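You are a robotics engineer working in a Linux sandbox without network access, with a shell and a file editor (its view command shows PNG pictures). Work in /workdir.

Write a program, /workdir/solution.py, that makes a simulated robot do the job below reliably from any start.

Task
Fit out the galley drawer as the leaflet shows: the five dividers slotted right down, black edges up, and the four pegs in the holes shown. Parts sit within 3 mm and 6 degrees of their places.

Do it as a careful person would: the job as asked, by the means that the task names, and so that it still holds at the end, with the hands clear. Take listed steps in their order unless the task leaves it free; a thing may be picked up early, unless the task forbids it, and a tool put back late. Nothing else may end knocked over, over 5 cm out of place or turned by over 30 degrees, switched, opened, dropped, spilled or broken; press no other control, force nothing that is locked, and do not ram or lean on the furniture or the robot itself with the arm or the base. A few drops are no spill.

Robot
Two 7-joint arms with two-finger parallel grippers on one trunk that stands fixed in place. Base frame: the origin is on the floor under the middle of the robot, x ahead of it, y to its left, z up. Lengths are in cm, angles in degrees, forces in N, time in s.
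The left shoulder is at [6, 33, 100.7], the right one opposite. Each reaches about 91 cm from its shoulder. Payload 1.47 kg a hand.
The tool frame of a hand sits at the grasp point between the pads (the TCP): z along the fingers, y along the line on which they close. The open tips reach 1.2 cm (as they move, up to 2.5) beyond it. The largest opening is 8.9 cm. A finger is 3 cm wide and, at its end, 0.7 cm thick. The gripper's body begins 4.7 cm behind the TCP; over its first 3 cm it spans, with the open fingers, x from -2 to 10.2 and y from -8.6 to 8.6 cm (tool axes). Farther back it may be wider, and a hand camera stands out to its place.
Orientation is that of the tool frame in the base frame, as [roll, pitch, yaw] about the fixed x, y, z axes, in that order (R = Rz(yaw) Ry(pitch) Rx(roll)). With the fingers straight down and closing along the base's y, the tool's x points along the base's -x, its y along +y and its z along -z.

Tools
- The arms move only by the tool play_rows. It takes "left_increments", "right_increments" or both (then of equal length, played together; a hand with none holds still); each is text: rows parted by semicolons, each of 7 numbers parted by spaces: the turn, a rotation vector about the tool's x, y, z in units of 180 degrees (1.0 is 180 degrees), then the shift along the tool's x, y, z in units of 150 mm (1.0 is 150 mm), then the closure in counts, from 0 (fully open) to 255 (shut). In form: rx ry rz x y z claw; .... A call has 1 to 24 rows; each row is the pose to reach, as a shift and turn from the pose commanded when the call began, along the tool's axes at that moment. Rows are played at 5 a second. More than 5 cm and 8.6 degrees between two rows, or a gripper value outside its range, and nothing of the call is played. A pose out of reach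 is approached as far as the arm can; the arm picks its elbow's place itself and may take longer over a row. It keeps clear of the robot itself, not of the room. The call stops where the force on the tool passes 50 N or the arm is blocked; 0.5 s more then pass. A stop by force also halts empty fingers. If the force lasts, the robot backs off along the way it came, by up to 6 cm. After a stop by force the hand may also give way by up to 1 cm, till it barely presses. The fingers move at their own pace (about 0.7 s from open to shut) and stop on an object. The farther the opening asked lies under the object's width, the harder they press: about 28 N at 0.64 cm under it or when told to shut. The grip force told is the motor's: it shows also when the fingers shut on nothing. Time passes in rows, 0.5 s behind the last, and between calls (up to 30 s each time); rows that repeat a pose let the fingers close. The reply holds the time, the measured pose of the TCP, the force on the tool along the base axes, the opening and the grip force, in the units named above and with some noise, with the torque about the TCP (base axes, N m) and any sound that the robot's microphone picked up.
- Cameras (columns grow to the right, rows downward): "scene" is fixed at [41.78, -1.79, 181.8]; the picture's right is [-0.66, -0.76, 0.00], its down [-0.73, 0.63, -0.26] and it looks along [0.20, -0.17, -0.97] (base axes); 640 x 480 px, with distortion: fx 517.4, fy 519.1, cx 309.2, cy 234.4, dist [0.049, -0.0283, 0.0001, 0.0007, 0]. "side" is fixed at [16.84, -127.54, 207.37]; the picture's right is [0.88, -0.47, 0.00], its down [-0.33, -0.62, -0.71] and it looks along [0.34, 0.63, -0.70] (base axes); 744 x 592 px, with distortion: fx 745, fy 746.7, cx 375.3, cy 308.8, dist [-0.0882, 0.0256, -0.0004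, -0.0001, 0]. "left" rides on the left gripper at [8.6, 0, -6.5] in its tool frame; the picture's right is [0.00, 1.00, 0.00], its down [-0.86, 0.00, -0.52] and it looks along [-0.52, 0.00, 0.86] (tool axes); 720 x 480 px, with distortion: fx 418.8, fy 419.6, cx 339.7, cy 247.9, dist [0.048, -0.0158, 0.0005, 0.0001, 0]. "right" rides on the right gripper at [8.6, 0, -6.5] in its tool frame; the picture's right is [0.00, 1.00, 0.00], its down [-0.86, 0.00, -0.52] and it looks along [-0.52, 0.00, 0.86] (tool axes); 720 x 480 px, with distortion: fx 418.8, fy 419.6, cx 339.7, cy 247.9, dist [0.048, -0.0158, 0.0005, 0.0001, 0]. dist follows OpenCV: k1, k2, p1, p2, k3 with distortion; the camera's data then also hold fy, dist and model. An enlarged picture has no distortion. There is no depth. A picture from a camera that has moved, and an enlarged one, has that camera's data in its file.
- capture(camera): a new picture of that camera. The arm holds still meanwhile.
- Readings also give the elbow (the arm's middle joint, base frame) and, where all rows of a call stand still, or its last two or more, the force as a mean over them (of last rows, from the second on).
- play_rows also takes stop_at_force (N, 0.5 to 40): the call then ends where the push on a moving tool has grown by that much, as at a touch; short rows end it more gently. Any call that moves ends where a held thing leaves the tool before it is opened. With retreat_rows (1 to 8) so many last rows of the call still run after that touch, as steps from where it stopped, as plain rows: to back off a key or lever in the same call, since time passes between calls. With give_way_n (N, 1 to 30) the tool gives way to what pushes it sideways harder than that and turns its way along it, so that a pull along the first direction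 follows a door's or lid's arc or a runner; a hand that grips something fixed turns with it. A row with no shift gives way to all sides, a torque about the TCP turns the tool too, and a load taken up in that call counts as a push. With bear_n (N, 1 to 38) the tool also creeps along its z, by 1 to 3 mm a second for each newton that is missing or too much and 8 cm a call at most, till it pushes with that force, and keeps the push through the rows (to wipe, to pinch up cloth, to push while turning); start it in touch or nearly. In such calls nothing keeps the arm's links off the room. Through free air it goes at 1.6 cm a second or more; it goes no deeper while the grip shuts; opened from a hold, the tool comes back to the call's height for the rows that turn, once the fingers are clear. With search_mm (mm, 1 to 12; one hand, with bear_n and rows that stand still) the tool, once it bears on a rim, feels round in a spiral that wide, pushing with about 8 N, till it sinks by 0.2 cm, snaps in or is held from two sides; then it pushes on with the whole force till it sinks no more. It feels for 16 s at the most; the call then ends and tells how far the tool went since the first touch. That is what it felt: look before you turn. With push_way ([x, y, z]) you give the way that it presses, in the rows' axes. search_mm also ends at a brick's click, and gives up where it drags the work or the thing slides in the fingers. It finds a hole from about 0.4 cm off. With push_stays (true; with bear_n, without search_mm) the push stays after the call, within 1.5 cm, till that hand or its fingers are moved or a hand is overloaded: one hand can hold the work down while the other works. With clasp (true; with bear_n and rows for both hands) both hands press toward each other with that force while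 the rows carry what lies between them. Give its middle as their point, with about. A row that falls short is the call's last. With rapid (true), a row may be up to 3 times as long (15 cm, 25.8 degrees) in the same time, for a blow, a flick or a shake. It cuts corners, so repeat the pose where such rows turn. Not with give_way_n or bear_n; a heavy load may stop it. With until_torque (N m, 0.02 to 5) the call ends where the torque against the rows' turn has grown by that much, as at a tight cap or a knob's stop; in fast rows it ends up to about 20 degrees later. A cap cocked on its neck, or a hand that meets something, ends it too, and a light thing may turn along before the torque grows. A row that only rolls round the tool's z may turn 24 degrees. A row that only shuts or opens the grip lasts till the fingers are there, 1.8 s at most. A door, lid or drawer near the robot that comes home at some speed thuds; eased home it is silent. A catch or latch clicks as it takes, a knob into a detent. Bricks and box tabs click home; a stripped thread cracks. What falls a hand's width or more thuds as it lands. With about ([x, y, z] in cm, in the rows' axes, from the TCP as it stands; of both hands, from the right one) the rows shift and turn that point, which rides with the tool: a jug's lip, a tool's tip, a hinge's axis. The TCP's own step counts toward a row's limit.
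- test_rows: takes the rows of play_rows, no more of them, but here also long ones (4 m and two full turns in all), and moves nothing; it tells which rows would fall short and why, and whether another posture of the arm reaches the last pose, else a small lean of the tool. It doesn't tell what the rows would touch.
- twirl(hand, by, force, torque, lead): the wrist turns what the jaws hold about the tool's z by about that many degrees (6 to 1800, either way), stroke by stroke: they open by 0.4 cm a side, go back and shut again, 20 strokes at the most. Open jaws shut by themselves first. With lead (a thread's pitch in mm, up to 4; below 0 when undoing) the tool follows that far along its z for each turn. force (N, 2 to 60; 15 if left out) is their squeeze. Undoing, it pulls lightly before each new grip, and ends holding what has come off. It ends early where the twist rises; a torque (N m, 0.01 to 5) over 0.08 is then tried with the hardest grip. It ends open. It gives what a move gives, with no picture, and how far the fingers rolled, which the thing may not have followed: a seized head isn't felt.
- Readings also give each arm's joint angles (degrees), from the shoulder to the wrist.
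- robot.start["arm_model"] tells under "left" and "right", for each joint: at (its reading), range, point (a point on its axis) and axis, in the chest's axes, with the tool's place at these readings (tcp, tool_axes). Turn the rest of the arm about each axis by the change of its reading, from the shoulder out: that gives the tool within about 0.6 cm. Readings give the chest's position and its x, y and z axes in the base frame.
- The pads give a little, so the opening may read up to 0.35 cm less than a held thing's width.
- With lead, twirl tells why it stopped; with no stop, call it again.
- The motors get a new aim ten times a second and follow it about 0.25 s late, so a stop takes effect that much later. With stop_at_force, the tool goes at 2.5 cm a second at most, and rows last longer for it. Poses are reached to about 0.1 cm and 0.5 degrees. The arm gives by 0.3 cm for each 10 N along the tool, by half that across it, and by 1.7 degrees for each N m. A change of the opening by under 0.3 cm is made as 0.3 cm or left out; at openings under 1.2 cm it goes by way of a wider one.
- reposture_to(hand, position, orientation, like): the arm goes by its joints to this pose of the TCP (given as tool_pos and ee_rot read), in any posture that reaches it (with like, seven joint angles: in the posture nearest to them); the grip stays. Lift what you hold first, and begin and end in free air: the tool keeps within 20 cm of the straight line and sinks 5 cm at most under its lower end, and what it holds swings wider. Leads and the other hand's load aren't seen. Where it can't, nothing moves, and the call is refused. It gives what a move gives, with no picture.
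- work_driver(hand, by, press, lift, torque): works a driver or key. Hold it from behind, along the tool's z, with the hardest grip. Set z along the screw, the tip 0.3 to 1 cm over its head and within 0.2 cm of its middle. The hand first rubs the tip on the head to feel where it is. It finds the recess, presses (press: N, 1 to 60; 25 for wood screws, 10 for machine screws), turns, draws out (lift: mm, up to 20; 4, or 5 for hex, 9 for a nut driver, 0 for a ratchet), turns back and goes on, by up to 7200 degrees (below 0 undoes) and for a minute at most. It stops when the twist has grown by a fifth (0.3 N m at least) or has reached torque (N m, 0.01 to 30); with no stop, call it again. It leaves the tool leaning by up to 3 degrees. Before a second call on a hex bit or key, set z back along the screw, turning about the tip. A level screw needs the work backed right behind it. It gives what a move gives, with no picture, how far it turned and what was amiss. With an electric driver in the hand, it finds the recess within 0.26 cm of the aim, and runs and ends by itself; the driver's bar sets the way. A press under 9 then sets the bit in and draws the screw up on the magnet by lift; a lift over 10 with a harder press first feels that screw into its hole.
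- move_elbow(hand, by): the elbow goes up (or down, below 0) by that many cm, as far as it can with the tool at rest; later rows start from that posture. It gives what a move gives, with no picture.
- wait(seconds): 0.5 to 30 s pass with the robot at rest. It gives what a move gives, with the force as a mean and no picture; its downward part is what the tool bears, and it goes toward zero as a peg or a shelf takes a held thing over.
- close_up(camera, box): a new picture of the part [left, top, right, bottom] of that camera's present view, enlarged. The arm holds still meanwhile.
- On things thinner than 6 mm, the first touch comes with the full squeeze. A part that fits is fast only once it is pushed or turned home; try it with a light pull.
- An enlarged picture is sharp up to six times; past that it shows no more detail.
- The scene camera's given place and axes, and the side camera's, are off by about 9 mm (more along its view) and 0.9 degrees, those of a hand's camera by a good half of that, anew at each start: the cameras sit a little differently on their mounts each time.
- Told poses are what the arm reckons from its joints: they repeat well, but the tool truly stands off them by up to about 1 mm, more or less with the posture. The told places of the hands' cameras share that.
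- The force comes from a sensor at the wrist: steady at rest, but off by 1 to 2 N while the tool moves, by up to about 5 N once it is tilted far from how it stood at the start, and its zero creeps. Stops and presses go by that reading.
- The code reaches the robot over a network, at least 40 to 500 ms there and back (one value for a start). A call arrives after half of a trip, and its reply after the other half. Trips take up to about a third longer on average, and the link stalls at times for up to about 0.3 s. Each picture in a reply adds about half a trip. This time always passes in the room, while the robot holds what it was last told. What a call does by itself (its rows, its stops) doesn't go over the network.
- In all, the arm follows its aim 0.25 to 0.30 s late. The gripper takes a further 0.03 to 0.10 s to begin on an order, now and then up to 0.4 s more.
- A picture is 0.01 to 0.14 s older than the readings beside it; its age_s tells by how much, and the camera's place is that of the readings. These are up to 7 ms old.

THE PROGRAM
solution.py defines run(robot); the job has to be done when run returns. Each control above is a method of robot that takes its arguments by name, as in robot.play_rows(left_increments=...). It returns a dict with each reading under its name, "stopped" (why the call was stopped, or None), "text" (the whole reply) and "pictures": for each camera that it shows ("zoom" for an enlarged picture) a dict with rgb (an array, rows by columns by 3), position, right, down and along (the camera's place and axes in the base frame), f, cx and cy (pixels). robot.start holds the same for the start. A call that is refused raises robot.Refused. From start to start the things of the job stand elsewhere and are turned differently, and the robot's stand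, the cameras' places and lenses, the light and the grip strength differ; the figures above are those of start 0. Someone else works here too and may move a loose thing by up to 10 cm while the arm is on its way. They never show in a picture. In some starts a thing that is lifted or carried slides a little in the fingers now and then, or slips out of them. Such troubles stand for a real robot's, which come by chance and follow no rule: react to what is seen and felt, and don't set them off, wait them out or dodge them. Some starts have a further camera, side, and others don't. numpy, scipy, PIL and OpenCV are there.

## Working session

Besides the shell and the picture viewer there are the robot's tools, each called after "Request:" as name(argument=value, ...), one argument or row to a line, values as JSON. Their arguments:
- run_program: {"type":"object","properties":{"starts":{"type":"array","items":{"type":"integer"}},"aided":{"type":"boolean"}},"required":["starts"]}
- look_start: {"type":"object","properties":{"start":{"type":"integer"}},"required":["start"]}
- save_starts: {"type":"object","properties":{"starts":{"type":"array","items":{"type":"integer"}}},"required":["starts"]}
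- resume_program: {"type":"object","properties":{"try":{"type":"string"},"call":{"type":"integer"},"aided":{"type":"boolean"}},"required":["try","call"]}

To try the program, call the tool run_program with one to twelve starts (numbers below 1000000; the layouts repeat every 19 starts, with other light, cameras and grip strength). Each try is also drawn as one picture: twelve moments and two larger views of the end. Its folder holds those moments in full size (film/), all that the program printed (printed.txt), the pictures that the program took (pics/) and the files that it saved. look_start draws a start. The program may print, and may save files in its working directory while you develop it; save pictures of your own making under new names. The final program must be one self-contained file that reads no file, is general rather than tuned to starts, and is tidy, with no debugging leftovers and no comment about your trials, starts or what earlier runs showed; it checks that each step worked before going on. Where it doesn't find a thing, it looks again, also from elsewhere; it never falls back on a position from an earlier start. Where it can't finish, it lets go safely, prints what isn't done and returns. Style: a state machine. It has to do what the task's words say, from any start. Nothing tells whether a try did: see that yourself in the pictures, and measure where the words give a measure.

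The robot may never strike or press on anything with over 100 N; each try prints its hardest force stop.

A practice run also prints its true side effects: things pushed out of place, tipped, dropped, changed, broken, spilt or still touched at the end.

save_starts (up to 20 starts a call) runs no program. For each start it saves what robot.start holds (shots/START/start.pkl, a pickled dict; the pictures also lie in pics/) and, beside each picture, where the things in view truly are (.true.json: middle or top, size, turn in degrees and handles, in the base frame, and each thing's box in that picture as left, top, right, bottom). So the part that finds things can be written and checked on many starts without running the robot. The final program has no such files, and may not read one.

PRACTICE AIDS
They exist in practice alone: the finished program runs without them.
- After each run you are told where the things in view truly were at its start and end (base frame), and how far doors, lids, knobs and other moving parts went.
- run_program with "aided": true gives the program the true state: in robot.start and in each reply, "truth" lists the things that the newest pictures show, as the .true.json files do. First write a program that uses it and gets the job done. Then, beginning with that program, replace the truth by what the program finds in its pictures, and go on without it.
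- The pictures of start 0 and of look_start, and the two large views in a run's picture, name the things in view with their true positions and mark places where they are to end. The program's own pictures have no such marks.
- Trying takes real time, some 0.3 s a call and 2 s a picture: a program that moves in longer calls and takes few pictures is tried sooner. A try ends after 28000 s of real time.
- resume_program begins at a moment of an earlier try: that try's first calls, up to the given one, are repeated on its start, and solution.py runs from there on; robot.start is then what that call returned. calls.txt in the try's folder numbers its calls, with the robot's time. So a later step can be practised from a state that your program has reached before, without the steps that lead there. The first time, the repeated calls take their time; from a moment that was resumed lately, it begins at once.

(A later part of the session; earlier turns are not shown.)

```bash
cd /workdir && ls runs/007_start16 && cat runs/007_start16/log.txt | cut -c1-220 | head -220
```

```text
calls.txt
film
film.png
fits.pkl
log.txt
pics
printed.txt
solution.py
   0.0 STATE survey
   3.4   repose left True [ 35.  43. 101.] dq 0 w 8.88
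   7.5   repose right True [ 35. -43. 101.] dq 1 w 8.88
   7.5  search [2] dra[70.2 -7.3 74. ] 0.97/256
   7.5  search [2] lea[ 93.7 -10.2  74. ] 0.88/60
   7.5 STATE calibrate
  12.7   repose left True [66. -7. 99.] dq 1 w 8.88
  17.5   repose left True [54. -1. 91.] dq 1 w 8.88
  22.6   repose left True [66. -5. 99.] dq 1 w 8.88
  26.9   repose left True [63.  6. 94.] dq 1 w 8.88
  31.1   repose left True [ 58.  18. 106.] dq 1 w 8.88
  33.5   repose left True [70.  2. 98.] dq 0 w 8.88
  37.8   repose left True [ 35.  43. 101.] dq 0 w 8.88
  40.5   repose right True [67. -4. 99.] dq 1 w 8.88
  45.6   repose right True [ 54. -10.  91.] dq 0 w 8.88
  50.0   repose right True [66. -7. 99.] dq 0 w 8.88
  54.3   repose right True [ 63. -19.  94.] dq 0 w 8.88
  58.5   repose right True [ 58. -26. 106.] dq 0 w 8.88
  60.8   repose right True [ 70. -14.  98.] dq 1 w 8.88
  65.0   repose right True [ 35. -43. 101.] dq 0 w 8.88
  65.0  search [3] dra[69.2 -7.6 74. ] 0.97/255
  65.0  fit#0 [3] drawe 0.35/93 d=[ 1.83 -0.38 -0.    0.    0.    0.03]
  65.0  search [4] dra[69.  -7.6 74. ] 0.96/217
  65.0  fit#1 [4] drawe 0.35/79 d=[-0.43  0.57  0.    0.    0.    0.7 ]
  65.0  search [5] dra[69.4 -8.2 74. ] 0.91/287
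  65.0  fit#2 [5] drawe 0.90/286 d=[ 0.02 -0.01  0.    0.    0.    0.  ]
  65.0  search [6] dra[69.2 -8.2 74. ] 0.96/270
  65.0  fit#3 [6] drawe 0.96/270 d=[ 0.   -0.01  0.    0.    0.   -0.  ]
  65.0  search [7] dra[69.3 -8.2 74. ] 0.94/305
  65.0  fit#4 [7] drawe 0.94/305 d=[ 0.01 -0.01  0.    0.    0.   -0.  ]
  65.0  search [8] dra[68.9 -8.2 74. ] 0.96/285
  65.0  fit#5 [8] drawe 0.96/285 d=[ 0. -0.  0.  0.  0. -0.]
  65.0  search [9] dra[68.8 -8.1 74. ] 0.90/255
  65.0  fit#6 [9] drawe 0.90/255 d=[-0.   -0.02  0.    0.   -0.   -0.  ]
  65.0  search [10] dra[69.1 -8.3 74. ] 0.95/308
  65.0  fit#7 [10] drawe 0.95/308 d=[-0.02  0.    0.   -0.   -0.   -0.  ]
  65.0  search [11] dra[69.2 -8.2 74. ] 0.97/272
  65.0  fit#8 [11] drawe 0.97/271 d=[-0.03 -0.03  0.    0.   -0.   -0.01]
  65.0  search [12] dra[69.5 -8.2 74. ] 0.96/306
  65.0  fit#9 [12] drawe 0.96/306 d=[-0.01 -0.    0.    0.   -0.   -0.  ]
  65.0  search [13] dra[69.6 -8.  74. ] 0.97/273
  65.0  fit#10 [13] drawe 0.97/273 d=[-0.03 -0.03  0.    0.   -0.   -0.  ]
  65.0  search [14] dra[69.6 -7.6 74. ] 0.96/271
  65.0  fit#11 [14] drawe 0.38/106 d=[ 0.08 -0.45  0.    0.    0.   -0.06]
  65.0  search [15] dra[69.2 -7.6 74. ] 0.97/256
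  65.0  fit#12 [15] drawe 0.36/95 d=[ 2.05 -0.56 -0.    0.    0.    0.12]
  65.0  search [16] dra[69.  -7.6 74. ] 0.96/216
  65.0  fit#13 [16] drawe 0.37/81 d=[-1.29 -0.1   0.    0.    0.    1.74]
  65.0  fit#14 [5, 6, 7, 8, 9, 10, 11, 12, 13] drawe 0.96/2556 d=[-1.08 -0.48  0.03  0.01  0.01  0.04]
  65.0 CAL [69.12 -7.8  74.03] side [0. 0. 0. 0. 0. 0.] right [-0.47  0.2   0.36 -0.45  0.07  0.21] scene [0. 0. 0. 0. 0. 0.] left [-0.4   0.27  0.08  0.3   0.1  -0.02]
  65.0 STATE read_leaflet
  65.0  search [17] lea[94.6 -9.7 74. ] 0.81/55
  65.0  fit#15 [17] leafl 0.79/54 d=[-1.09 -1.31  0.    0.    0.    0.27]
  65.0 HOLES [(-13.5, 4.0), (-6.5, 4.0), (-13.5, -4.0), (-6.5, -4.0)]
  65.0 STATE find_parts
  65.0  fit#16 [18, 19] drawe 0.64/314 d=[ 1.03  1.05 -0.   -0.    0.    0.18]
  65.0  search [18, 19] dra[69.6 -5.9 74. ] 0.78/387
  79.3   repose left True [ 56.  27. 104.] dq 1 w 8.88
  83.1   repose left True [ 35.  43. 101.] dq 0 w 8.88
  85.5   repose right True [ 56. -38. 104.] dq 0 w 8.88
  91.3   repose right True [ 60. -38. 104.] dq 0 w 8.88
  92.5  search [18, 19, 20, 21, 22] com[ 55.6 -11.5  76.9] 0.88/65 com[74.  21.  77.2] 0.67/117 cro[75.1 26.1 76.9] 0.60/133 cro[78.1 69.9 76.9] 0.65/22
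  92.5  search [18, 19, 20, 21, 22] peg[ 62.3 -52.2  77.6] 0.70/145 peg[ 56.9 -48.   77.9] 0.67/164
  97.7   repose right True [ 71. -28. 104.] dq 5 w 8.88
 101.1   repose right True [ 46. -51. 104.] dq 1 w 8.88
 105.6   repose right True [ 60. -10. 104.] dq 1 w 8.88
 110.1   repose right True [ 35. -43. 101.] dq 0 w 8.88
 112.4   repose left True [ 56.  45. 104.] dq 1 w 8.88
 113.6  search [18, 19, 20, 21, 22, 23, 24, 25, 26] com[ 71.  -36.8  77. ] 0.89/294 com[ 71.1 -31.8  76.8] 0.87/309 com[73.9 29.8 77.1] 0.85/239 cro[ 55.6 -12.   76.6] 0.75/91
 113.6  search [18, 19, 20, 21, 22, 23, 24, 25, 26] peg[ 78.4 -48.7  77.8] 0.88/331 peg[ 62.3 -52.3  77.5] 0.82/220 peg[ 56.9 -48.   77.8] 0.74/225 peg[ 57.3 -52.7  77.5] 0.71/192 peg[94.1 69.2 75.1] 0.61/40
 113.6 STATE choose
 113.6 !! choose: no cross divider can be brought to its place
 113.6 STATE recover
 113.6 STATE find_parts
 124.0   repose left True [ 35.  43. 101.] dq 0 w 8.88
 124.0  fit#17 [27, 28] drawe 0.78/390 d=[-0.05  0.09  0.   -0.    0.   -0.01]
 127.8   repose left True [ 56.  27. 104.] dq 1 w 8.88
 131.7   repose left True [ 35.  43. 101.] dq 0 w 8.88
 134.3   repose right True [ 56. -38. 104.] dq 0 w 8.88
 140.1   repose right True [ 60. -38. 104.] dq 4 w 8.88
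 141.3  search [27, 28, 29, 30, 31] com[ 55.4 -16.4  76.9] 0.78/75 com[74.  20.9 77.1] 0.70/122 com[74.3 25.8 77. ] 0.60/105 com[77.9 69.4 76.9] 0.63/19
 141.3  search [27, 28, 29, 30, 31] peg[ 57.3 -53.   76.7] 0.78/160 peg[ 57. -48.  78.] 0.67/161
 147.3   repose right True [ 71. -28. 104.] dq 0 w 8.88
 150.7   repose right True [ 46. -51. 104.] dq 1 w 8.88
 154.5   repose right True [ 60. -10. 104.] dq 2 w 8.88
 159.0   repose right True [ 35. -43. 101.] dq 0 w 8.88
 161.3   repose left True [ 56.  45. 104.] dq 1 w 8.88
 162.5  search [27, 28, 29, 30, 31, 32, 33, 34, 35] com[ 71.1 -31.8  76.8] 0.94/335 com[ 71.2 -36.8  76.8] 0.84/278 cro[73.1 29.4 76.9] 0.84/294 cro[ 55.4 -15.4  77.1] 0.68/88
 162.5  search [27, 28, 29, 30, 31, 32, 33, 34, 35] peg[ 78.4 -48.8  77.6] 0.81/305 peg[ 62.3 -52.2  77.6] 0.79/209 peg[ 57.3 -52.5  78. ] 0.71/189
 162.5 STATE choose
 162.5 STATE pick left cross divider at (10, 0) in the drawer cost 1.9 tool [-2.03  0.    2.41] [ 0.71 -0.   -0.71]
 171.2   grip left 2.6 -> 2.6 [-0.5  1.   0. ]
 173.5   repose left True [70. 28. 87.] dq 3 w 2.6
 174.7  fit#18 [36, 37, 38] cross 0.76/91 d=[ 0.21 -0.03 -0.17 -0.31  0.51  0.25]
 176.7   slide left True to [70.51 28.38 86.6 ] err [ 0.01 -0.04 -0.07] rot 0.26 F [-0.4  0.7  0. ] w 2.6 slack 21.6
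 181.2   slide left True to [71.44 28.69 79.16] err [ 0.01 -0.01 -0.01] rot 0.22 F [-0.5  0.8 -0.5] w 2.6 slack 20.0
 182.5   grip left 0 -> 0.64 [-0.6  0.5  0. ]
 186.3   slide left True to [71.45 28.73 86.38] err [-0.02  0.02  0.08] rot 0.14 F [-0.5  0.7 -0.7] w 0.64 slack 20.7
 186.3 STATE carry
 187.6   repose left True [70. 29. 91.] dq 0 w 0.64
 189.4   repose left True [ 66. -15.  93.] dq 1 w 0.64
 191.2   repose left True [ 67. -16.  88.] dq 1 w 0.64
 191.2 STATE insert
 194.8   repose right True [ 60. -31.  94.] dq 2 w 8.88
 197.2  fit#19 [39, 40, 41, 42] drawe 0.75/446 d=[-0.44 -0.27  0.    0.    0.   -0.05]
 197.2  fit#20 [39, 40, 41, 42] drawe 0.73/444 d=[ 0.01  0.34 -0.   -0.   -0.   -0.19] cross 0.54/61 d=[-0.88 -0.45  0.96  0.48 -0.97 -0.58]
 197.2 !! insert: the cross divider is not seen in the fingers
 197.2 STATE recover
 197.2 STATE carry
 202.5   repose right True [ 35. -43. 101.] dq 0 w 8.88
 203.4   repose left True [ 67. -16.  88.] dq 1 w 0.64
 203.4 STATE insert
 207.0   repose right True [ 60. -31.  94.] dq 1 w 8.88
 209.4  fit#21 [43, 44, 45, 46] drawe 0.72/449 d=[ 0.06 -0.16  0.    0.   -0.    0.21]
 209.4  fit#22 [43, 44, 45, 46] drawe 0.72/448 d=[-0.05 -0.06 -0.    0.   -0.    0.06] cross 0.37/45 d=[-0.77 -0.31  0.75  0.38 -2.65 -2.08]
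 209.4 !! insert: the cross divider is not seen in the fingers
 209.4 STATE finish
 213.6   repose left True [ 59.  -9. 106.] dq 1 w 0.64
 216.1   repose left True [ 35.  43. 101.] dq 0 w 0.64
 219.6   repose right True [ 35. -43. 101.] dq 0 w 8.88
 219.6 !! Not done: cross divider at (10, 0) in the drawer
 219.6 !! Not done: cross divider at (4, 0) in the drawer
 219.6 !! Not done: cross divider at (-2, 0) in the drawer
 219.6 !! Not done: comb divider at (6.38, 3.6) in the drawer
 219.6 !! Not done: comb divider at (6.38, -3.6) in the drawer
 219.6 !! Not done: peg at (-13.5, 4) in the drawer
 219.6 !! Not done: peg at (-6.5, 4) in the drawer
 219.6 !! Not done: peg at (-13.5, -4) in the drawer
 219.6 !! Not done: peg at (-6.5, -4) in the drawer
```

```bash
cd /workdir && wc -l mod/* && cat mod/60_job.py
```

```text
  150 mod/10_geometry.py
  219 mod/20_arm.py
  239 mod/30_things.py
  297 mod/40_vision.py
  351 mod/50_planner.py
  469 mod/60_job.py
   63 mod/90_debug.py
 1788 total
# ------------------------------------------------------------------------------------------ job

class Job:
    """The state machine. Each state is a method that returns the next state."""

    MOST_SETBACKS = 14

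    def __init__(self, robot):
        self.rig, self.world = Rig(robot), World()
        self.hands = self.rig.hands
        self.planner = Planner(self.world, self.hands)
        self.seats, self.spare_seats = divider_seats(), []
        self.calibrated = False
        self.drawer_shift = pose()
        self.plan = None
        self.setbacks = 0

    def run(self):
        state = self.survey
        while state:
            try:
                state = state()
            except Setback as setback:
                print(f"{state.__name__}: {setback}")
                self.setbacks += 1
                state = self.recover if self.setbacks < self.MOST_SETBACKS else self.finish

    # ---- moving

    def travel(self, hand, *goals):
        """Brings an arm to the first of these postures to which there is a clear way."""
        for goal in goals:
            if abs(goal - hand.joints).max() < 1.5:
                return
            for route in islice(self.planner.routes(hand, goal), 3):
                start = hand.joints
                if all(self.rig.repose(hand, joints) for joints in route):
                    return
                if abs(start - hand.joints).max() > 3:
                    break
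        raise Setback(f"no clear way for the {hand.name} arm")

    def travel_to(self, hand, tool, like=None):
        obstacles = self.world.obstacles(hand.part)
        postures = [self.planner.posture(hand, tool, obstacles, near) for near in (like, hand.joints)]
        self.travel(hand, *(joints for joints in postures if joints is not None))

    def park(self, *hands):
        for hand in hands or self.hands.values():
            self.travel(hand, self.planner.rest(hand))

    def aim(self, hand, points, heading, tilt, distance):
        """Points a hand's camera at something; tells whether that could be done."""
        try:
            self.travel(hand, *islice(self.planner.viewpoints(hand, points, heading, tilt, distance), 3))
        except Setback:
            return False
        self.rig.settle()
        return True

    def withdraw(self, hand, grasp, play):
        """Opens the fingers and draws them back the way they came."""
        hand.part = None
        self.rig.grip(hand, grasp.width + play)
        if not self.rig.slide(hand, hand.tool @ inverse(grasp.tool) @ grasp.back, 0.6, touch=12):
            raise Setback("the hand caught on something as it drew back")

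    # ---- looking

    def fixed_views(self, *things):
        points = joined(things).corners().reshape(-1, 3) if things else None
        return [self.rig.look(name, points) for name in self.rig.fixed]

    def heading_to(self, hand, point):
        return angle_about(Z, X, point - hand.arm.shoulder)

    def overview(self, hand, spot, swing=0):
        """A view from high above a spot of the table, if the hand can take one."""
        spot = np.r_[spot[:2], self.world.table + 3]
        heading = self.heading_to(hand, spot) + swing
        return [self.rig.look(hand.name)] if self.aim(hand, spot[None], heading, 15, 40) else []

    def locate_drawer(self, views):
        """Fits the drawer where it was last; if it has been moved, searches for it."""
        world = self.world
        drawer, last = world.drawer, world.drawer.pose
        if not fit(views, {drawer: drawer.freedom()}, world.things())[drawer].share > 0.7:
            drawer.pose = last
            found = search([Drawer], views, world.table, [world.leaflet])
            if not found:
                raise Setback("the drawer is not to be seen")
            drawer.pose = found[0].pose
        world.put_drawer(drawer.pose)

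    # ---- states: finding things

    def survey(self):
        """Finds the drawer and the leaflet roughly."""
        world = self.world
        self.park()
        views = [self.rig.look("scene")]
        for hand in (None, *self.hands.values()):
            if hand:
                views = self.overview(hand, np.array([72, 5 * SIDE[hand.name]]))
                self.park(hand)
            drawers = search([Drawer], views, world.table, reach=1.2)
            leaflets = search([Leaflet], views, world.table, drawers[:1], 12, 1.5)
            leaflets = [leaflet for leaflet in leaflets if leaflet.pose[0, 0] > 0.3]
            world.drawer = next(iter(drawers), world.drawer)
            world.leaflet = next(iter(leaflets), world.leaflet)
            if world.drawer and world.leaflet:
                return self.calibrate
        raise Setback("the drawer or the leaflet is not to be seen")

    def calibrate(self):
        """Solves for all cameras' errors from views of the drawer from many sides."""
        world, drawer = self.world, self.world.drawer
        points = apply(drawer.pose, list(product((-14, 0, 10), (-7, 7), [3])))
        views = self.fixed_views(drawer)
        for hand in self.hands.values():
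            for swing, tilt in ((50, 0), (0, 35), (0, -5), (-55, 30), (-100, 5)):
                if self.aim(hand, points, (swing - 10) * SIDE[hand.name], tilt, 32):
                    views.append(self.rig.look(hand.name))
            self.park(hand)
        views += self.fixed_views(drawer)
        usable = []
        for view in views:
            for seen in search([Drawer], [view], world.table, reach=1.2)[:1]:
                if fit([view], {seen: seen.freedom()}, reach=0.3)[seen].share > 0.7:
                    view.slip = untwist(inverse(view.told) @ drawer.pose @ inverse(seen.pose)
                                        @ view.frame)
                    usable.append(view)
        if any(sum(view.camera.name == name for view in usable) < 3 for name in HANDS):
            raise Setback("too few views show the drawer")
        fit(usable, {drawer: drawer.freedom((0.25, 0.05))}, reach=0.3, calibrate=True)
        if any((abs(view.slip) > 4 * view.camera.wobble).any() for view in usable):
            for camera in self.rig.cameras.values():
                camera.__init__(camera.name)
            raise Setback("the views of the drawer do not agree")
        world.table, self.calibrated = drawer.position[2], True
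        return self.read_leaflet

    def read_leaflet(self):
        """Reads from the leaflet which holes take the pegs."""
        world, leaflet = self.world, self.world.leaflet
        for source in ("scene", "right", "left"):
            if source == "scene":
                view = self.rig.look("scene", leaflet.boxes().corners()[0])
            else:
                spot = apply(leaflet.pose @ Leaflet.SHEET, [(0, -9, 7)])
                if not self.aim(self.hands[source], spot, 0, 45, 30):
                    continue
                view = self.rig.look(source)
                self.park()
            for seen in search([Leaflet], [view], world.table, [world.drawer], reach=1.5)[:1]:
                leaflet.pose = seen.pose
            if fit([view], {leaflet: leaflet.freedom()}, [world.drawer])[leaflet].good:
                holes = read_peg_holes(view, leaflet)
                if holes:
                    self.seats += [Seat(Peg, *hole) for hole in holes]
                    self.spare_seats = [Seat(Peg, *hole) for hole in Drawer.HOLES
                                        if hole not in holes and hole[0] > -13 and hole[1] <= 0]
                    return self.find_parts
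        raise Setback("the leaflet cannot be read")

    def find_parts(self):
        """Finds all parts that are not in their seats, looking from further spots while any lacks."""
        world = self.world
        self.park()
        views = self.fixed_views()
        self.locate_drawer(views)
        world.parts = [part for part in world.parts if part.seat]
        seated, boards = list(world.parts), []
        wanted = {kind: count - sum(type(part) is kind for part in seated)
                  for kind, count in ((Cross, 3), (Comb, 2), (Peg, 4))}
        for round_, spots in enumerate(([(70, 30, 0), (68, -28, 40), (72, -42, -30)],
                                        [(85, -25, 0), (60, -52, 0), (72, 0, 0), (70, 52, 0)])):
            for x, y, swing in spots:
                hand = self.hands["left" if y > 0 else "right"]
                self.park(self.planner.other(hand))
                views += self.overview(hand, np.array([x, y + world.drawer.position[1] / 2]), swing)
            world.parts = list(seated)
            for kinds in ((Cross, Comb), (Peg,)):
                known = world.things(*world.boards)
                found = search(kinds, views, world.table, known, 10)
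                for kind in kinds:
                    world.parts += [part for part in found if type(part) is kind][:wanted[kind]]
            if len(world.parts) == 9:
                break
        for part in world.parts:
            if type(part) is Comb and not part.seat:
                if notch_contrast(part, views, joined(world.things(part))) < 0:
                    part.pose = part.pose @ pose(spin(Z, 180))
        self.note_boards()
        return self.choose

    def note_boards(self):
        """Works out from the dividers that stand in them where the boards are."""
        world = self.world
        for kind, count, aside, size in ((Cross, 3, 0, (12.5, 7.5)), (Comb, 2, -3, (11.5, 8))):
            group = [part for part in world.parts if type(part) is kind and not part.seat]
            if len(group) == count:
                middle = np.mean([part.position for part in group], 0)
                axes = spin(Z, angle_about(Z, X, group[0].pose[:3, 0]))
                board = Board(pose(axes, np.r_[middle[:2], world.table] + aside * axes[:, 1]), *size)
                board.kind = kind
                world.boards = [old for old in world.boards if old.kind is not kind] + [board]

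    # ---- states: deciding

    def open_seats(self):
        return [seat for seat in self.seats if all(part.seat is not seat for part in self.world.parts)]

    def loose(self, kind):
        return [part for part in self.world.parts if type(part) is kind and part.seat not in self.seats]

    def choose(self):
        """Plans the next part, in the leaflet's order; first brings the drawer into reach."""
        seats = self.open_seats()
        if not seats:
            return self.put_drawer_back
        jobs = [job for kind in (Cross, Comb, Peg)
                for job in zip(self.loose(kind), (seat for seat in seats if seat.kind is kind))]
        home = self.world.drawer.pose @ inverse(self.drawer_shift)
        for goal in self.planner.handy_drawer_poses(home, jobs):
            if self.plan_drawer_move(goal):
                return self.move_drawer
        parts = self.loose(seats[0].kind)
        for seat in (seat for seat in seats if seat.kind is seats[0].kind):
            self.plan = cheapest(self.planner.pickup(part, part.pose, seat) for part in parts)
            if not self.plan and seat.kind is Peg:
                self.plan = cheapest(self.planner.pickup_by_stage(part, seat, self.spare_seats)
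                                     for part in parts if not part.seat)
            if self.plan:
                return self.pick
        raise Setback(f"no {seats[0].kind.name} can be brought to its place")

    def plan_drawer_move(self, goal):
        self.plan, self.drawer_goal = self.planner.drawer_move(goal), goal
        return self.plan is not None

    # ---- states: handling

    def approach(self):
        """Brings the planned hand, open, to where it comes in from, and takes views there."""
        hand, (_, grasp, frame, joints) = self.plan.hand, self.plan.access
        self.park(self.planner.other(hand))
        self.rig.grip(hand, grasp.width + PICK_PLAY)
        self.travel_to(hand, frame @ grasp.back, joints)
        self.rig.settle()
        return [self.rig.look(hand.name)] + self.fixed_views(self.plan.part)

    def close_on(self, hand, thing, frame, grasp):
        """Comes in along the fingers and shuts them; checks that the thing is between them."""
        self.rig.slide(hand, frame @ grasp.back)
        back = hand.tool
        if self.rig.slide(hand, frame @ grasp.tool, 0.4, touch=8):
            self.rig.grip(hand, 0)
            if abs(hand.opening - grasp.width) < 0.35:
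                return
            self.rig.grip(hand, grasp.width + PICK_PLAY)
        self.rig.slide(hand, back, 0.6)
        raise Setback(f"the {hand.name} hand did not get hold of the {thing.name}")

    def move_drawer(self):
        """Takes the drawer by a wall and slides it."""
        hand, grasp, drawer = self.plan.hand, self.plan.access.grasp, self.world.drawer
        planned = drawer.pose
        self.locate_drawer(self.approach())
        start = drawer.pose
        if length(start[:3, 3] - planned[:3, 3]) > 1:
            return self.find_parts
        self.close_on(hand, drawer, start, grasp)
        self.rig.slide(hand, self.drawer_goal @ inverse(start) @ hand.tool, 0.3, touch=30)
        self.world.put_drawer(hand.tool @ inverse(grasp.tool))
        self.withdraw(hand, grasp, PICK_PLAY)
        self.park(hand)
        drawer.pose = pose(spin(Z, angle_about(Z, X, drawer.pose[:3, 0])),
                           np.r_[drawer.position[:2], self.world.table])
        self.locate_drawer(self.fixed_views(drawer))
        self.drawer_shift = self.drawer_shift @ inverse(start) @ drawer.pose
        if length(drawer.position - self.drawer_goal[:3, 3]) > 2:
            raise Setback("the drawer did not follow")
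        return self.choose

    def pick(self):
        """Measures the part from close by, grips it and lifts it."""
        hand, part, (_, grasp, frame, _) = self.plan.hand, self.plan.part, self.plan.access
        views = self.approach()
        part.pose = frame
        if not fit(views, {part: part.freedom()}, self.world.things())[part].good:
            raise Setback(f"the {part.name} is not where it was")
        self.close_on(hand, part, part.pose, grasp)
        part.seat = None
        part.pose = hand.tool @ inverse(grasp.tool)
        hand.take(part)
        self.grasp = grasp
        self.rig.slide(hand, shifted(hand.tool, LIFT * Z), 0.5, touch=15)
        return self.carry

    def check_hold(self, hand):
        if hand.opening < 0.5 * self.grasp.width:
            name, hand.part = hand.part.name, None
            raise Setback(f"the {name} has slipped from the fingers")

    @property
    def holder(self):
        return next((hand for hand in self.hands.values() if hand.part), None)

    def present_grasp(self):
        """The grasp as the part now sits in the fingers."""
        tool = inverse(self.holder.hold)
        return self.grasp._replace(tool=tool, back=tool @ inverse(self.grasp.tool) @ self.grasp.back)

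    def carry(self):
        """Brings the held part over its seat, or has it handed over if this grasp won't do."""
        hand, seat = self.holder, self.plan.seat
        self.check_hold(hand)
        ways = self.planner.seatings(hand, hand.part, seat, [self.present_grasp()], 0.1)
        if not ways:
            return self.hand_over
        self.park(self.planner.other(hand))
        self.travel_to(hand, shifted(ways[0].frame @ ways[0].grasp.tool, LIFT * Z), ways[0].joints)
        self.check_hold(hand)
        self.seat_turn = inverse(self.world.drawer.pose) @ ways[0].frame
        return self.insert

    def measure_held(self, hand, views, *others):
        """Fits the held part, and the other things with it, to the views."""
        part = hand.part
        pad = hand.tool @ pose(position=1.3 * Z)
        freedoms = {thing: thing.freedom() for thing in others}
        freedoms[part] = pad, np.array([1.5, 0.08, 1.5, 0.5, 15, 0.5])
        agreement = fit(views, freedoms, self.world.things(), 1.0)
        if not agreement[part].good:
            part.pose = hand.tool @ hand.hold
            raise Setback(f"the {part.name} is not seen in the fingers")
        hand.take(part)
        return agreement

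    def hand_over(self):
        """Passes the held part to the other hand in the air."""
        giver, planner = self.holder, self.planner
        taker, part, mine = planner.other(giver), giver.part, self.present_grasp()
        places = [(access.cost, access.grasp)
                  for access in planner.seatings(taker, part, self.plan.seat)]
        for _, theirs in planner.partners(part, mine, places)[:8]:
            postures = planner.meeting(giver, part, mine, theirs)
            if postures:
                break
        else:
            raise Setback(f"there is no way to pass the {part.name} over")
        self.park(taker)
        self.rig.grip(taker, theirs.width + PICK_PLAY)
        self.travel(giver, postures[0])
        self.check_hold(giver)
        self.travel(taker, postures[1])
        self.rig.settle()
        self.measure_held(giver, [self.rig.look(name) for name in HANDS] + self.fixed_views(part))
        self.close_on(taker, part, part.pose, theirs)
        mine, self.grasp = self.present_grasp(), theirs
        part.pose = taker.tool @ inverse(theirs.tool)
        taker.take(part)
        self.withdraw(giver, mine, PICK_PLAY)
        self.park(giver)
        return self.carry

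    def seat_views(self, hand, part):
        self.rig.settle()
        names = [hand.name] + [OTHER[hand.name]] * self.helped
        return [self.rig.look(name) for name in names] + self.fixed_views(self.world.drawer, part)

    def align(self, hand, height):
        """Measures part and drawer in the same views, and brings the part true over its seat."""
        drawer, part = self.world.drawer, hand.part
        for _ in range(4):
            self.check_hold(hand)
            views, last = self.seat_views(hand, part), drawer.pose
            self.locate_drawer(views)
            if length(drawer.position - last[:3, 3]) > 1:
                return False
            self.measure_held(hand, views, drawer)
            self.world.put_drawer(drawer.pose)
            goal = shifted(drawer.pose @ self.seat_turn, height * Z)
            if type(part) is Peg:
                goal[:3, :3] = frame_along(goal[:3, 2], part.pose[:3, 0])
            feet = part.shape.corners()[-1, ::2]
            miss = apply(goal, feet) - apply(part.pose, feet)
            if not self.rig.slide(hand, goal @ inverse(hand.hold), 0.4, touch=8):
                raise Setback(f"the {part.name} touched something over the drawer")
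            if abs(miss[:, :2]).max() < 0.15 and np.ptp(miss[:, 2]) < 0.3:
                break
        return True

    def insert(self):
        """Lowers the part into its seat and lets go."""
        hand, seat = self.holder, self.plan.seat
        part, helper = hand.part, self.planner.other(hand)
        goal = self.world.drawer.pose @ self.seat_turn
        natural = spin(Z, self.heading_to(helper, goal[:3, 3])) @ X
        across = hand.tool[:3, 1] * np.sign(dot(hand.tool[:3, 1], natural))
        points = apply(shifted(goal, (part.ENTRY + 1) * Z), part.shape.corners().reshape(-1, 3))
        self.helped = self.aim(helper, points, angle_about(Z, X, across + natural), 35, 30)
        if not self.align(hand, part.ENTRY + 1):
            return self.carry
        for attempt in range(4):
            start = hand.tool
            self.rig.slide(hand, shifted(start, -(part.ENTRY + 1.1) * Z), 0.2, touch=12)
            proud = part.position[2] - goal[2, 3]
            if proud < 0.2:
                break
            self.rig.slide(hand, start, 0.5)
            if not self.align(hand, part.ENTRY + 1):
                return self.carry
        else:
            raise Setback(f"the {part.name} does not go down")
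        grasp = self.present_grasp()
        part.seat = seat
        self.world.put_drawer(self.world.drawer.pose)
        self.withdraw(hand, grasp, SEAT_PLAY)
        views = self.seat_views(hand, part)
        self.locate_drawer(views)
        if not self.sits_well(part, views):
            raise Setback(f"the {part.name} is not in its place")
        self.park(helper, hand)
        return self.choose

    def sits_well(self, part, views):
        """Measures a part that should be in its seat."""
        drawer = self.world.drawer
        agreement = fit(views, {drawer: drawer.freedom(), part: part.freedom((0.5, 3))},
                        self.world.things(), 0.6)[part]
        goal = drawer.pose @ part.seat.frame
        axis = 2 if type(part) is Peg else 0
        good = (agreement.good and length(part.position - goal[:3, 3]) < 0.25
                and angle_between(part.pose[:3, axis], goal[:3, axis]) < (5 if axis else 1.5))
        if not good:
            part.seat = None
        self.world.put_drawer(drawer.pose)
        return good

    def put_drawer_back(self):
        """Undoes most of the drawer's shift, if it was large."""
        shift = untwist(self.drawer_shift)
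        if length(shift[:3]) > 3 or abs(shift[5]) > 15:
            for share in (0.85, 0.7, 1.0):
                if self.plan_drawer_move(self.world.drawer.pose @ inverse(twist(shift * share))):
                    return self.move_drawer
        return self.finish

    def recover(self):
        if self.holder:
            return self.carry
        if not self.calibrated:
            return self.survey
        return self.find_parts if self.spare_seats else self.read_leaflet

    def finish(self):
        try:
            self.park()
        except Setback as setback:
            print(setback)
        for seat in self.open_seats():
            print(f"Not done: {seat}")
        return None


def run(robot):
    Job(robot).run()
```

```bash
cd /workdir && cat mod/10_geometry.py mod/20_arm.py
```

```text
"""Fit out the galley drawer: three cross dividers, two comb dividers, then four pegs.

Things are found by scanning pictures for their patterns, and measured by fitting their edges.
The drawer serves to calibrate the cameras. A planner chooses hands and grasps, with a handover
where no single grasp serves both ends. The job itself is the state machine in class Job.

Lengths are in cm, angles in degrees, forces in N. Poses are 4 x 4 matrices in the base frame.
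"""
from collections import namedtuple
from functools import cache
from itertools import islice, product

import cv2
import numpy as np
from scipy.ndimage import gaussian_filter1d, map_coordinates
from scipy.spatial.transform import Rotation

HANDS = ("left", "right")
OTHER = {"left": "right", "right": "left"}
SIDE = {"left": 1, "right": -1}
X, Y, Z = np.eye(3)
inverse = np.linalg.inv
length = np.linalg.norm


class Setback(Exception):
    """A step did not work; the state machine looks again and tries anew."""


# ------------------------------------------------------------------------------------ geometry

def unit(v):
    return v / np.maximum(length(v, axis=-1, keepdims=True), 1e-12)


def dot(a, b):
    return (a * b).sum(-1)


def times(matrix, v):
    return (matrix @ np.asarray(v)[..., None])[..., 0]


def transposed(matrix):
    return np.swapaxes(matrix, -1, -2)


def spin(axis, angle):
    """Rotation matrices about unit axes; axes and angles broadcast."""
    angle = np.radians(angle)[..., None, None]
    skew = np.cross(np.eye(3), np.asarray(axis, float)[..., None, :])
    return np.eye(3) + np.sin(angle) * skew + (1 - np.cos(angle)) * (skew @ skew)


def angle_about(axis, a, b):
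    """The turn about `axis` that brings a towards b."""
    return np.degrees(np.arctan2(dot(axis, np.cross(a, b)),
                                 dot(a, b) - dot(a, axis) * dot(b, axis)))


def angle_between(a, b):
    return np.degrees(np.arccos(np.clip(dot(unit(a), unit(b)), -1, 1)))


def pose(rotation=np.eye(3), position=(0, 0, 0)):
    rotation, position = np.asarray(rotation, float), np.asarray(position, float)
    result = np.zeros(np.broadcast_shapes(rotation.shape[:-2], position.shape[:-1]) + (4, 4))
    result[..., :3, :3], result[..., :3, 3], result[..., 3, 3] = rotation, position, 1
    return result


def apply(frame, points):
    return np.asarray(points, float) @ frame[:3, :3].T + frame[:3, 3]


def shifted(frame, by):
    return pose(position=by) @ frame


def twist(x):
    """The pose for a shift (x[:3]) and a rotation vector (x[3:])."""
    return pose(Rotation.from_rotvec(x[3:], degrees=True).as_matrix(), x[:3])


def untwist(frame):
    return np.r_[frame[:3, 3], Rotation.from_matrix(frame[:3, :3]).as_rotvec(degrees=True)]


def frame_along(axis, beside=Z):
    """Axes whose z is `axis` and whose x is as near to `beside` as can be."""
    z = unit(np.asarray(axis, float))
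    y = unit(np.cross(z, beside + np.array([1e-4, 0, 2e-4])))
    return np.stack([np.cross(y, z), y, z], -1)


class Boxes:
    """A set of oriented boxes: the shape of a thing, of a hand or of all that is in the way."""

    def __init__(self, frames=np.zeros((0, 4, 4)), halves=np.zeros((0, 3))):
        self.frames, self.halves = frames, halves

    @classmethod
    def spanning(cls, *spans):
        """Boxes from (x0, x1, y0, y1, z0, z1)."""
        spans = np.array(spans, float).reshape(-1, 3, 2)
        return cls(pose(position=spans.mean(2)), abs(spans[..., 1] - spans[..., 0]) / 2)

    def __add__(self, other):
        return Boxes(np.concatenate([self.frames, other.frames]),
                     np.concatenate([self.halves, other.halves]))

    def at(self, frame):
        return Boxes(frame @ self.frames, self.halves)

    def corners(self):
        local = np.array(list(product((-1, 1), repeat=3))) * self.halves[:, None]
        return local @ transposed(self.frames[:, :3, :3]) + self.frames[:, None, :3, 3]

    def gaps(self, others, poses=np.eye(4)[None], enough=3.0):
        """For each pose of these boxes their least gap to `others`, counted up to `enough`."""
        least = np.full(len(poses), enough)
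        into = inverse(others.frames)
        for first in range(0, len(poses), 500):
            frames = poses[first:first + 500, None] @ self.frames
            middles = np.tensordot(frames[..., 3], into[:, :3], (2, 2))
            apart = length(np.maximum(abs(middles) - others.halves, 0), axis=-1)
            p, i, j = np.nonzero(apart < length(self.halves, axis=1)[:, None] + enough)
            mine = transposed((into[j] @ frames[p, i])[:, :3, :3])
            crossed = np.cross(mine[:, :, None], np.eye(3)).reshape(-1, 9, 3)
            axes = np.concatenate([mine, np.broadcast_to(np.eye(3), mine.shape), unit(crossed)], 1)
            split = (abs(times(axes, middles[p, i, j])) - times(abs(axes), others.halves[j])
                     - times(abs(axes @ transposed(mine)), self.halves[i]))
            split[length(axes, axis=2) < 0.5] = -np.inf
            np.minimum.at(least, first + p, split.max(1))
        return least

    def gap(self, others, enough=3.0):
        return self.gaps(others, enough=enough)[0]

    def hide(self, eye, points, shrink=0.04):
        """Which of the points lie behind a box as seen from `eye`."""
        into = inverse(self.frames)
        start = points @ transposed(into[:, :3, :3]) + into[:, None, :3, 3]
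        way = times(into, np.r_[eye, 1])[:, None, :3] - start + 1e-9
        halves = self.halves[:, None] - shrink
        a, b = (-halves - start) / way, (halves - start) / way
        enter, leave = np.minimum(a, b).max(2), np.maximum(a, b).min(2)
        return ((enter < leave) & (leave > 0) & (enter < 0.9)).any(0)


# ---------------------------------------------------------------------------------------- robot

FULL_OPENING = 8.88
CAMERA_MOUNT = pose(spin(Z, 90) @ spin(X, -31.15), (8.63, 0, -6.46))


def tip_depth(opening):
    """How far the fingertips reach beyond the TCP."""
    return 5.5 * np.sqrt(1 - ((opening / 2 - 0.9) / 5.5) ** 2) - 2.99


def hand_shape(width, play=0.0):
    """The gripper, its camera and the flange in the tool frame, as it opens by `play`."""
    tip, back = tip_depth(width), tip_depth(width + play)
    inner, outer = width / 2, (width + play) / 2
    spans = [(-2.2, 2.2, -4.6, 4.6, -7.7, -5.3), (-3.8, 3.8, -5.2, 5.2, -16, -7.7),
             (6.2, 10.4, -2, 2, -10.5, -4.7), (3, 8, -1, 1, -16, -9),
             (-4.4, 4.4, -5.5, 5.5, -28, -16)]
    for s in (-1, 1):
        spans += [(-1.5, 1.5, s * inner, s * (outer + 0.8), back - 1.5, tip),
                  (-1.5, 1.5, s * inner, s * (outer + 1.5), back - 3.4, tip - 1.5),
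                  (-1.6, 1.6, s * inner, s * (outer + 3.2), back - 7, tip - 3.4),
                  (-1.6, 1.6, s * inner, s * max(6.4, outer + 4.2), -9.5, tip - 7)]
    return Boxes.spanning(*spans)


def tool_axes(heading, tilt, roll=0):
    """Fingers leaning by `tilt` from straight down towards `heading`; with no roll, camera on top."""
    return spin(Z, heading) @ spin(Y, -np.asarray(tilt)) @ spin(X, 180) @ spin(Z, roll)


class Arm:
    """Kinematics of one arm, as screws about its joint axes at zero angles."""

    EASY = np.array([20, 10, 0, 110, 0, 60, 20.0])
    STRAIN = 1 / np.array([90, 120, 70, np.inf, 90, 90, 130])

    def __init__(self, start, hand):
        model = start["arm_model"][hand]
        frame = pose(np.array(start["chest axes"]).T, start["chest position"])
        self.range = np.array(model["range"])
        self.axes, self.points = [], []
        for angle, point, axis in zip(model["at"], model["point"], model["axis"]):
            point, axis = apply(frame, point), unit(frame[:3, :3] @ axis)
            self.axes.append(axis)
            self.points.append(point)
            back = spin(axis, -angle)
            frame = pose(back, point - back @ point) @ frame
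        axes = Rotation.from_matrix(np.array(model["tool_axes"]).T).as_matrix()
        self.home = frame @ pose(axes, model["tcp"])
        self.shoulder, self.elbow, self.wrist = (self.points[i] for i in (0, 3, 4))
        self.span = length(self.elbow - self.shoulder) + length(self.wrist - self.elbow)
        self.wrist_in_tool = apply(inverse(self.home), self.wrist)

    def links(self, joints):
        frames = [np.eye(4)]
        for axis, point, angle in zip(self.axes, self.points, np.asarray(joints, float).T):
            turn = spin(axis, angle)
            frames.append(frames[-1] @ pose(turn, point - turn @ point))
        return frames[1:]

    def tool(self, joints):
        return self.links(joints)[-1] @ self.home

    def shape(self, joints):
        """Upper arm, forearm and wrist."""
        links = self.links(joints)
        elbow, wrist = apply(links[2], self.elbow), apply(links[4], self.wrist)
        flange = apply(links[6] @ self.home, self.wrist_in_tool * Z)
        shape = Boxes()
        for a, b, link, half in ((self.shoulder, elbow, 3, (9, 7, 6)),
                                 (elbow, wrist, 5, (9, 6.5, 5)), (wrist, flange, 5, (6, 5, 4.5))):
            frame = pose(frame_along(b - a, links[link][:3, :3] @ self.axes[link]), (a + b) / 2)
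            shape += Boxes(frame[None], np.array([half + length(b - a) / 2 * Z]))
        return shape

    def slack(self, tools):
        """How far the arm could still stretch at these tool poses; below 0 is out of reach."""
        axis = tools[..., :3, 2]
        way = self.shoulder - tools[..., :3, 3] - self.wrist_in_tool[2] * axis
        across = length(np.cross(way, axis), axis=-1) - length(self.wrist_in_tool[:2])
        return self.span - np.hypot(dot(way, axis), across)

    def postures(self, tool, near=None):
        """Joint angles that reach a tool pose, by a sweep of the last joint; the easiest first."""
        axes, shoulder, elbow = self.axes, self.shoulder, self.elbow
        motion = tool @ inverse(self.home)
        q7 = np.arange(-170, 171.0, 2)
        undo = spin(axes[6], -q7)
        wrist = apply(motion, self.points[6] + undo @ (self.wrist - self.points[6])) - shoulder
        upper, fore = shoulder - elbow, self.wrist - elbow
        bend = (dot(upper, upper) + dot(fore, fore) - dot(wrist, wrist)) / (
            2 * length(upper) * length(fore))
        q7, undo, wrist, bend = (v[abs(bend) < 1] for v in (q7, undo, wrist, bend))
        link6 = motion[:3, :3] @ undo
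        q4 = (angle_about(axes[3], fore, upper) - np.degrees(np.arccos(bend))) % 360
        turn4 = spin(axes[3], q4)
        bent, line = turn4 @ fore - upper, unit(wrist)
        aim = spin(unit(np.cross(bent, line)), angle_between(bent, line))
        axis5, axis6 = aim @ turn4 @ axes[4], link6 @ axes[5]
        along = dot(axis5, line) * dot(axis6, line)
        a, b = dot(axis5, axis6) - along, dot(np.cross(line, axis5), axis6)
        cosine = -along / np.maximum(np.hypot(a, b), 1e-9)
        found = []
        for swing, lift in product((1, -1), repeat=2):
            swivel = np.arctan2(b, a) + swing * np.arccos(np.clip(cosine, -1, 1))
            link3 = spin(line, np.degrees(swivel)) @ aim
            rest = transposed(link3 @ turn4) @ link6
            q5 = angle_about(axes[4], axes[5], rest @ axes[5])
            q6 = -angle_about(axes[5], axes[4], transposed(rest) @ axes[4])
            q2 = lift * angle_between(link3 @ axes[2], axes[2])
            turn2 = spin(axes[1], q2)
            q1 = angle_about(axes[0], turn2 @ axes[2], link3 @ axes[2])
            rest = transposed(spin(axes[0], q1) @ turn2) @ link3
            q3 = angle_about(axes[2], axes[1], rest @ axes[1])
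            found.append(np.stack([q1, q2, q3, q4, q5, q6, q7], 1)[abs(cosine) < 1])
        found = np.concatenate(found)
        room = np.minimum(found - self.range[:, 0], self.range[:, 1] - found)
        cost = (((found - self.EASY) * self.STRAIN) ** 2).sum(1) + np.exp(-room / 8).sum(1) * 3
        if near is not None:
            cost += (((found - near) / 120) ** 2).sum(1)
        order = np.argsort(cost)
        return found[order[room[order].min(1) > 6]]


class Hand:
    """An arm with its gripper, as last read, and the part that it holds."""

    def __init__(self, name, start):
        self.name, self.arm = name, Arm(start, name)
        self.claw = 0
        self.part = self.hold = None
        self.read(start)

    def read(self, reply):
        angles, position, joints, self.opening, force = (
            reply[f"{self.name}_{key}"]
            for key in ("ee_rot", "tool_pos", "joint angles", "grip_width", "ft_force"))
        self.tool = pose(Rotation.from_euler("xyz", angles, degrees=True).as_matrix(), position)
        self.joints, self.force = np.array(joints), np.array(force)
        if self.part:
            self.part.pose = self.tool @ self.hold

    def take(self, part):
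        """Notes where in the fingers the part is."""
        self.part, self.hold = part, inverse(self.tool) @ part.pose

    def boxes(self):
        return self.arm.shape(self.joints) + hand_shape(self.opening).at(self.tool)


class Rig:
    """The robot's controls."""

    def __init__(self, robot):
        self.robot = robot
        self.hands = {name: Hand(name, robot.start) for name in HANDS}
        self.cameras = {name: Camera(name) for name in {*robot.start["pictures"], *HANDS}}
        self.fixed = {name: View(self.cameras[name], picture, Boxes())
                      for name, picture in sorted(robot.start["pictures"].items())
                      if name not in HANDS}

    def command(self, control, **arguments):
        reply = getattr(self.robot, control)(**arguments)
        for hand in self.hands.values():
            hand.read(reply)
        return reply

    def settle(self):
        self.command("wait", seconds=0.5)

    def look(self, camera, points=None):
        """A new view; with `points` a fixed camera's picture is enlarged around them."""
        shape = sum((hand.boxes() for hand in self.hands.values()), Boxes())
        if points is None:
            picture = self.robot.capture(camera=camera)["pictures"][camera]
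        else:
            whole = self.fixed[camera]
            pixels = whole.project(points)
            low = np.clip(pixels.min(0) - 15, 0, whole.size - 100)
            high = np.clip(pixels.max(0) + 15, low + 100, whole.size)
            box = [int(value) for value in (*low, *high)]
            picture = self.robot.close_up(camera=camera, box=box)["pictures"]["zoom"]
        return View(self.cameras[camera], picture, shape)

    def play(self, hand, steps, **options):
        """Plays twists from the present pose as rows; tells whether all were played."""
        text = ";".join(" ".join(f"{value:.6f}" for value in np.r_[step[3:] / 180, step[:3] / 15])
                        + f" {hand.claw}" for step in steps)
        return not self.command("play_rows", **{f"{hand.name}_increments": text}, **options)["stopped"]

    def grip(self, hand, opening):
        hand.claw = int(round(255 * (1 - np.clip(opening / FULL_OPENING, 0, 1))))
        self.play(hand, [np.zeros(6)])

    def slide(self, hand, goal, step=1.5, touch=None):
        """Moves straight to a pose, `step` cm a row; tells whether nothing stopped it."""
        way = untwist(inverse(hand.tool) @ goal)
        if length(way[3:]) < 0.2:
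            way[3:] = 0
        count = int(max(length(way[:3]) / step, length(way[3:]) / (3 * step))) + 1
        poses = [twist(way * k / count) for k in range(count + 1)]
        options = {"stop_at_force": touch} if touch else {}
        return all(self.play(hand, [untwist(inverse(poses[k]) @ p) for p in poses[k + 1:k + 25]],
                             **options) for k in range(0, count, 24))

    def repose(self, hand, joints):
        """Moves by the joints; tells whether the arm got there."""
        tool = hand.arm.tool(joints)
        angles = Rotation.from_matrix(tool[:3, :3]).as_euler("xyz", degrees=True)
        try:
            self.command("reposture_to", hand=hand.name, position=tool[:3, 3].tolist(),
                         orientation=angles.tolist(), like=joints.tolist())
        except self.robot.Refused:
            return False
        miss = untwist(inverse(tool) @ hand.tool)
        return length(miss[:3]) < 1 and length(miss[3:]) < 3
```

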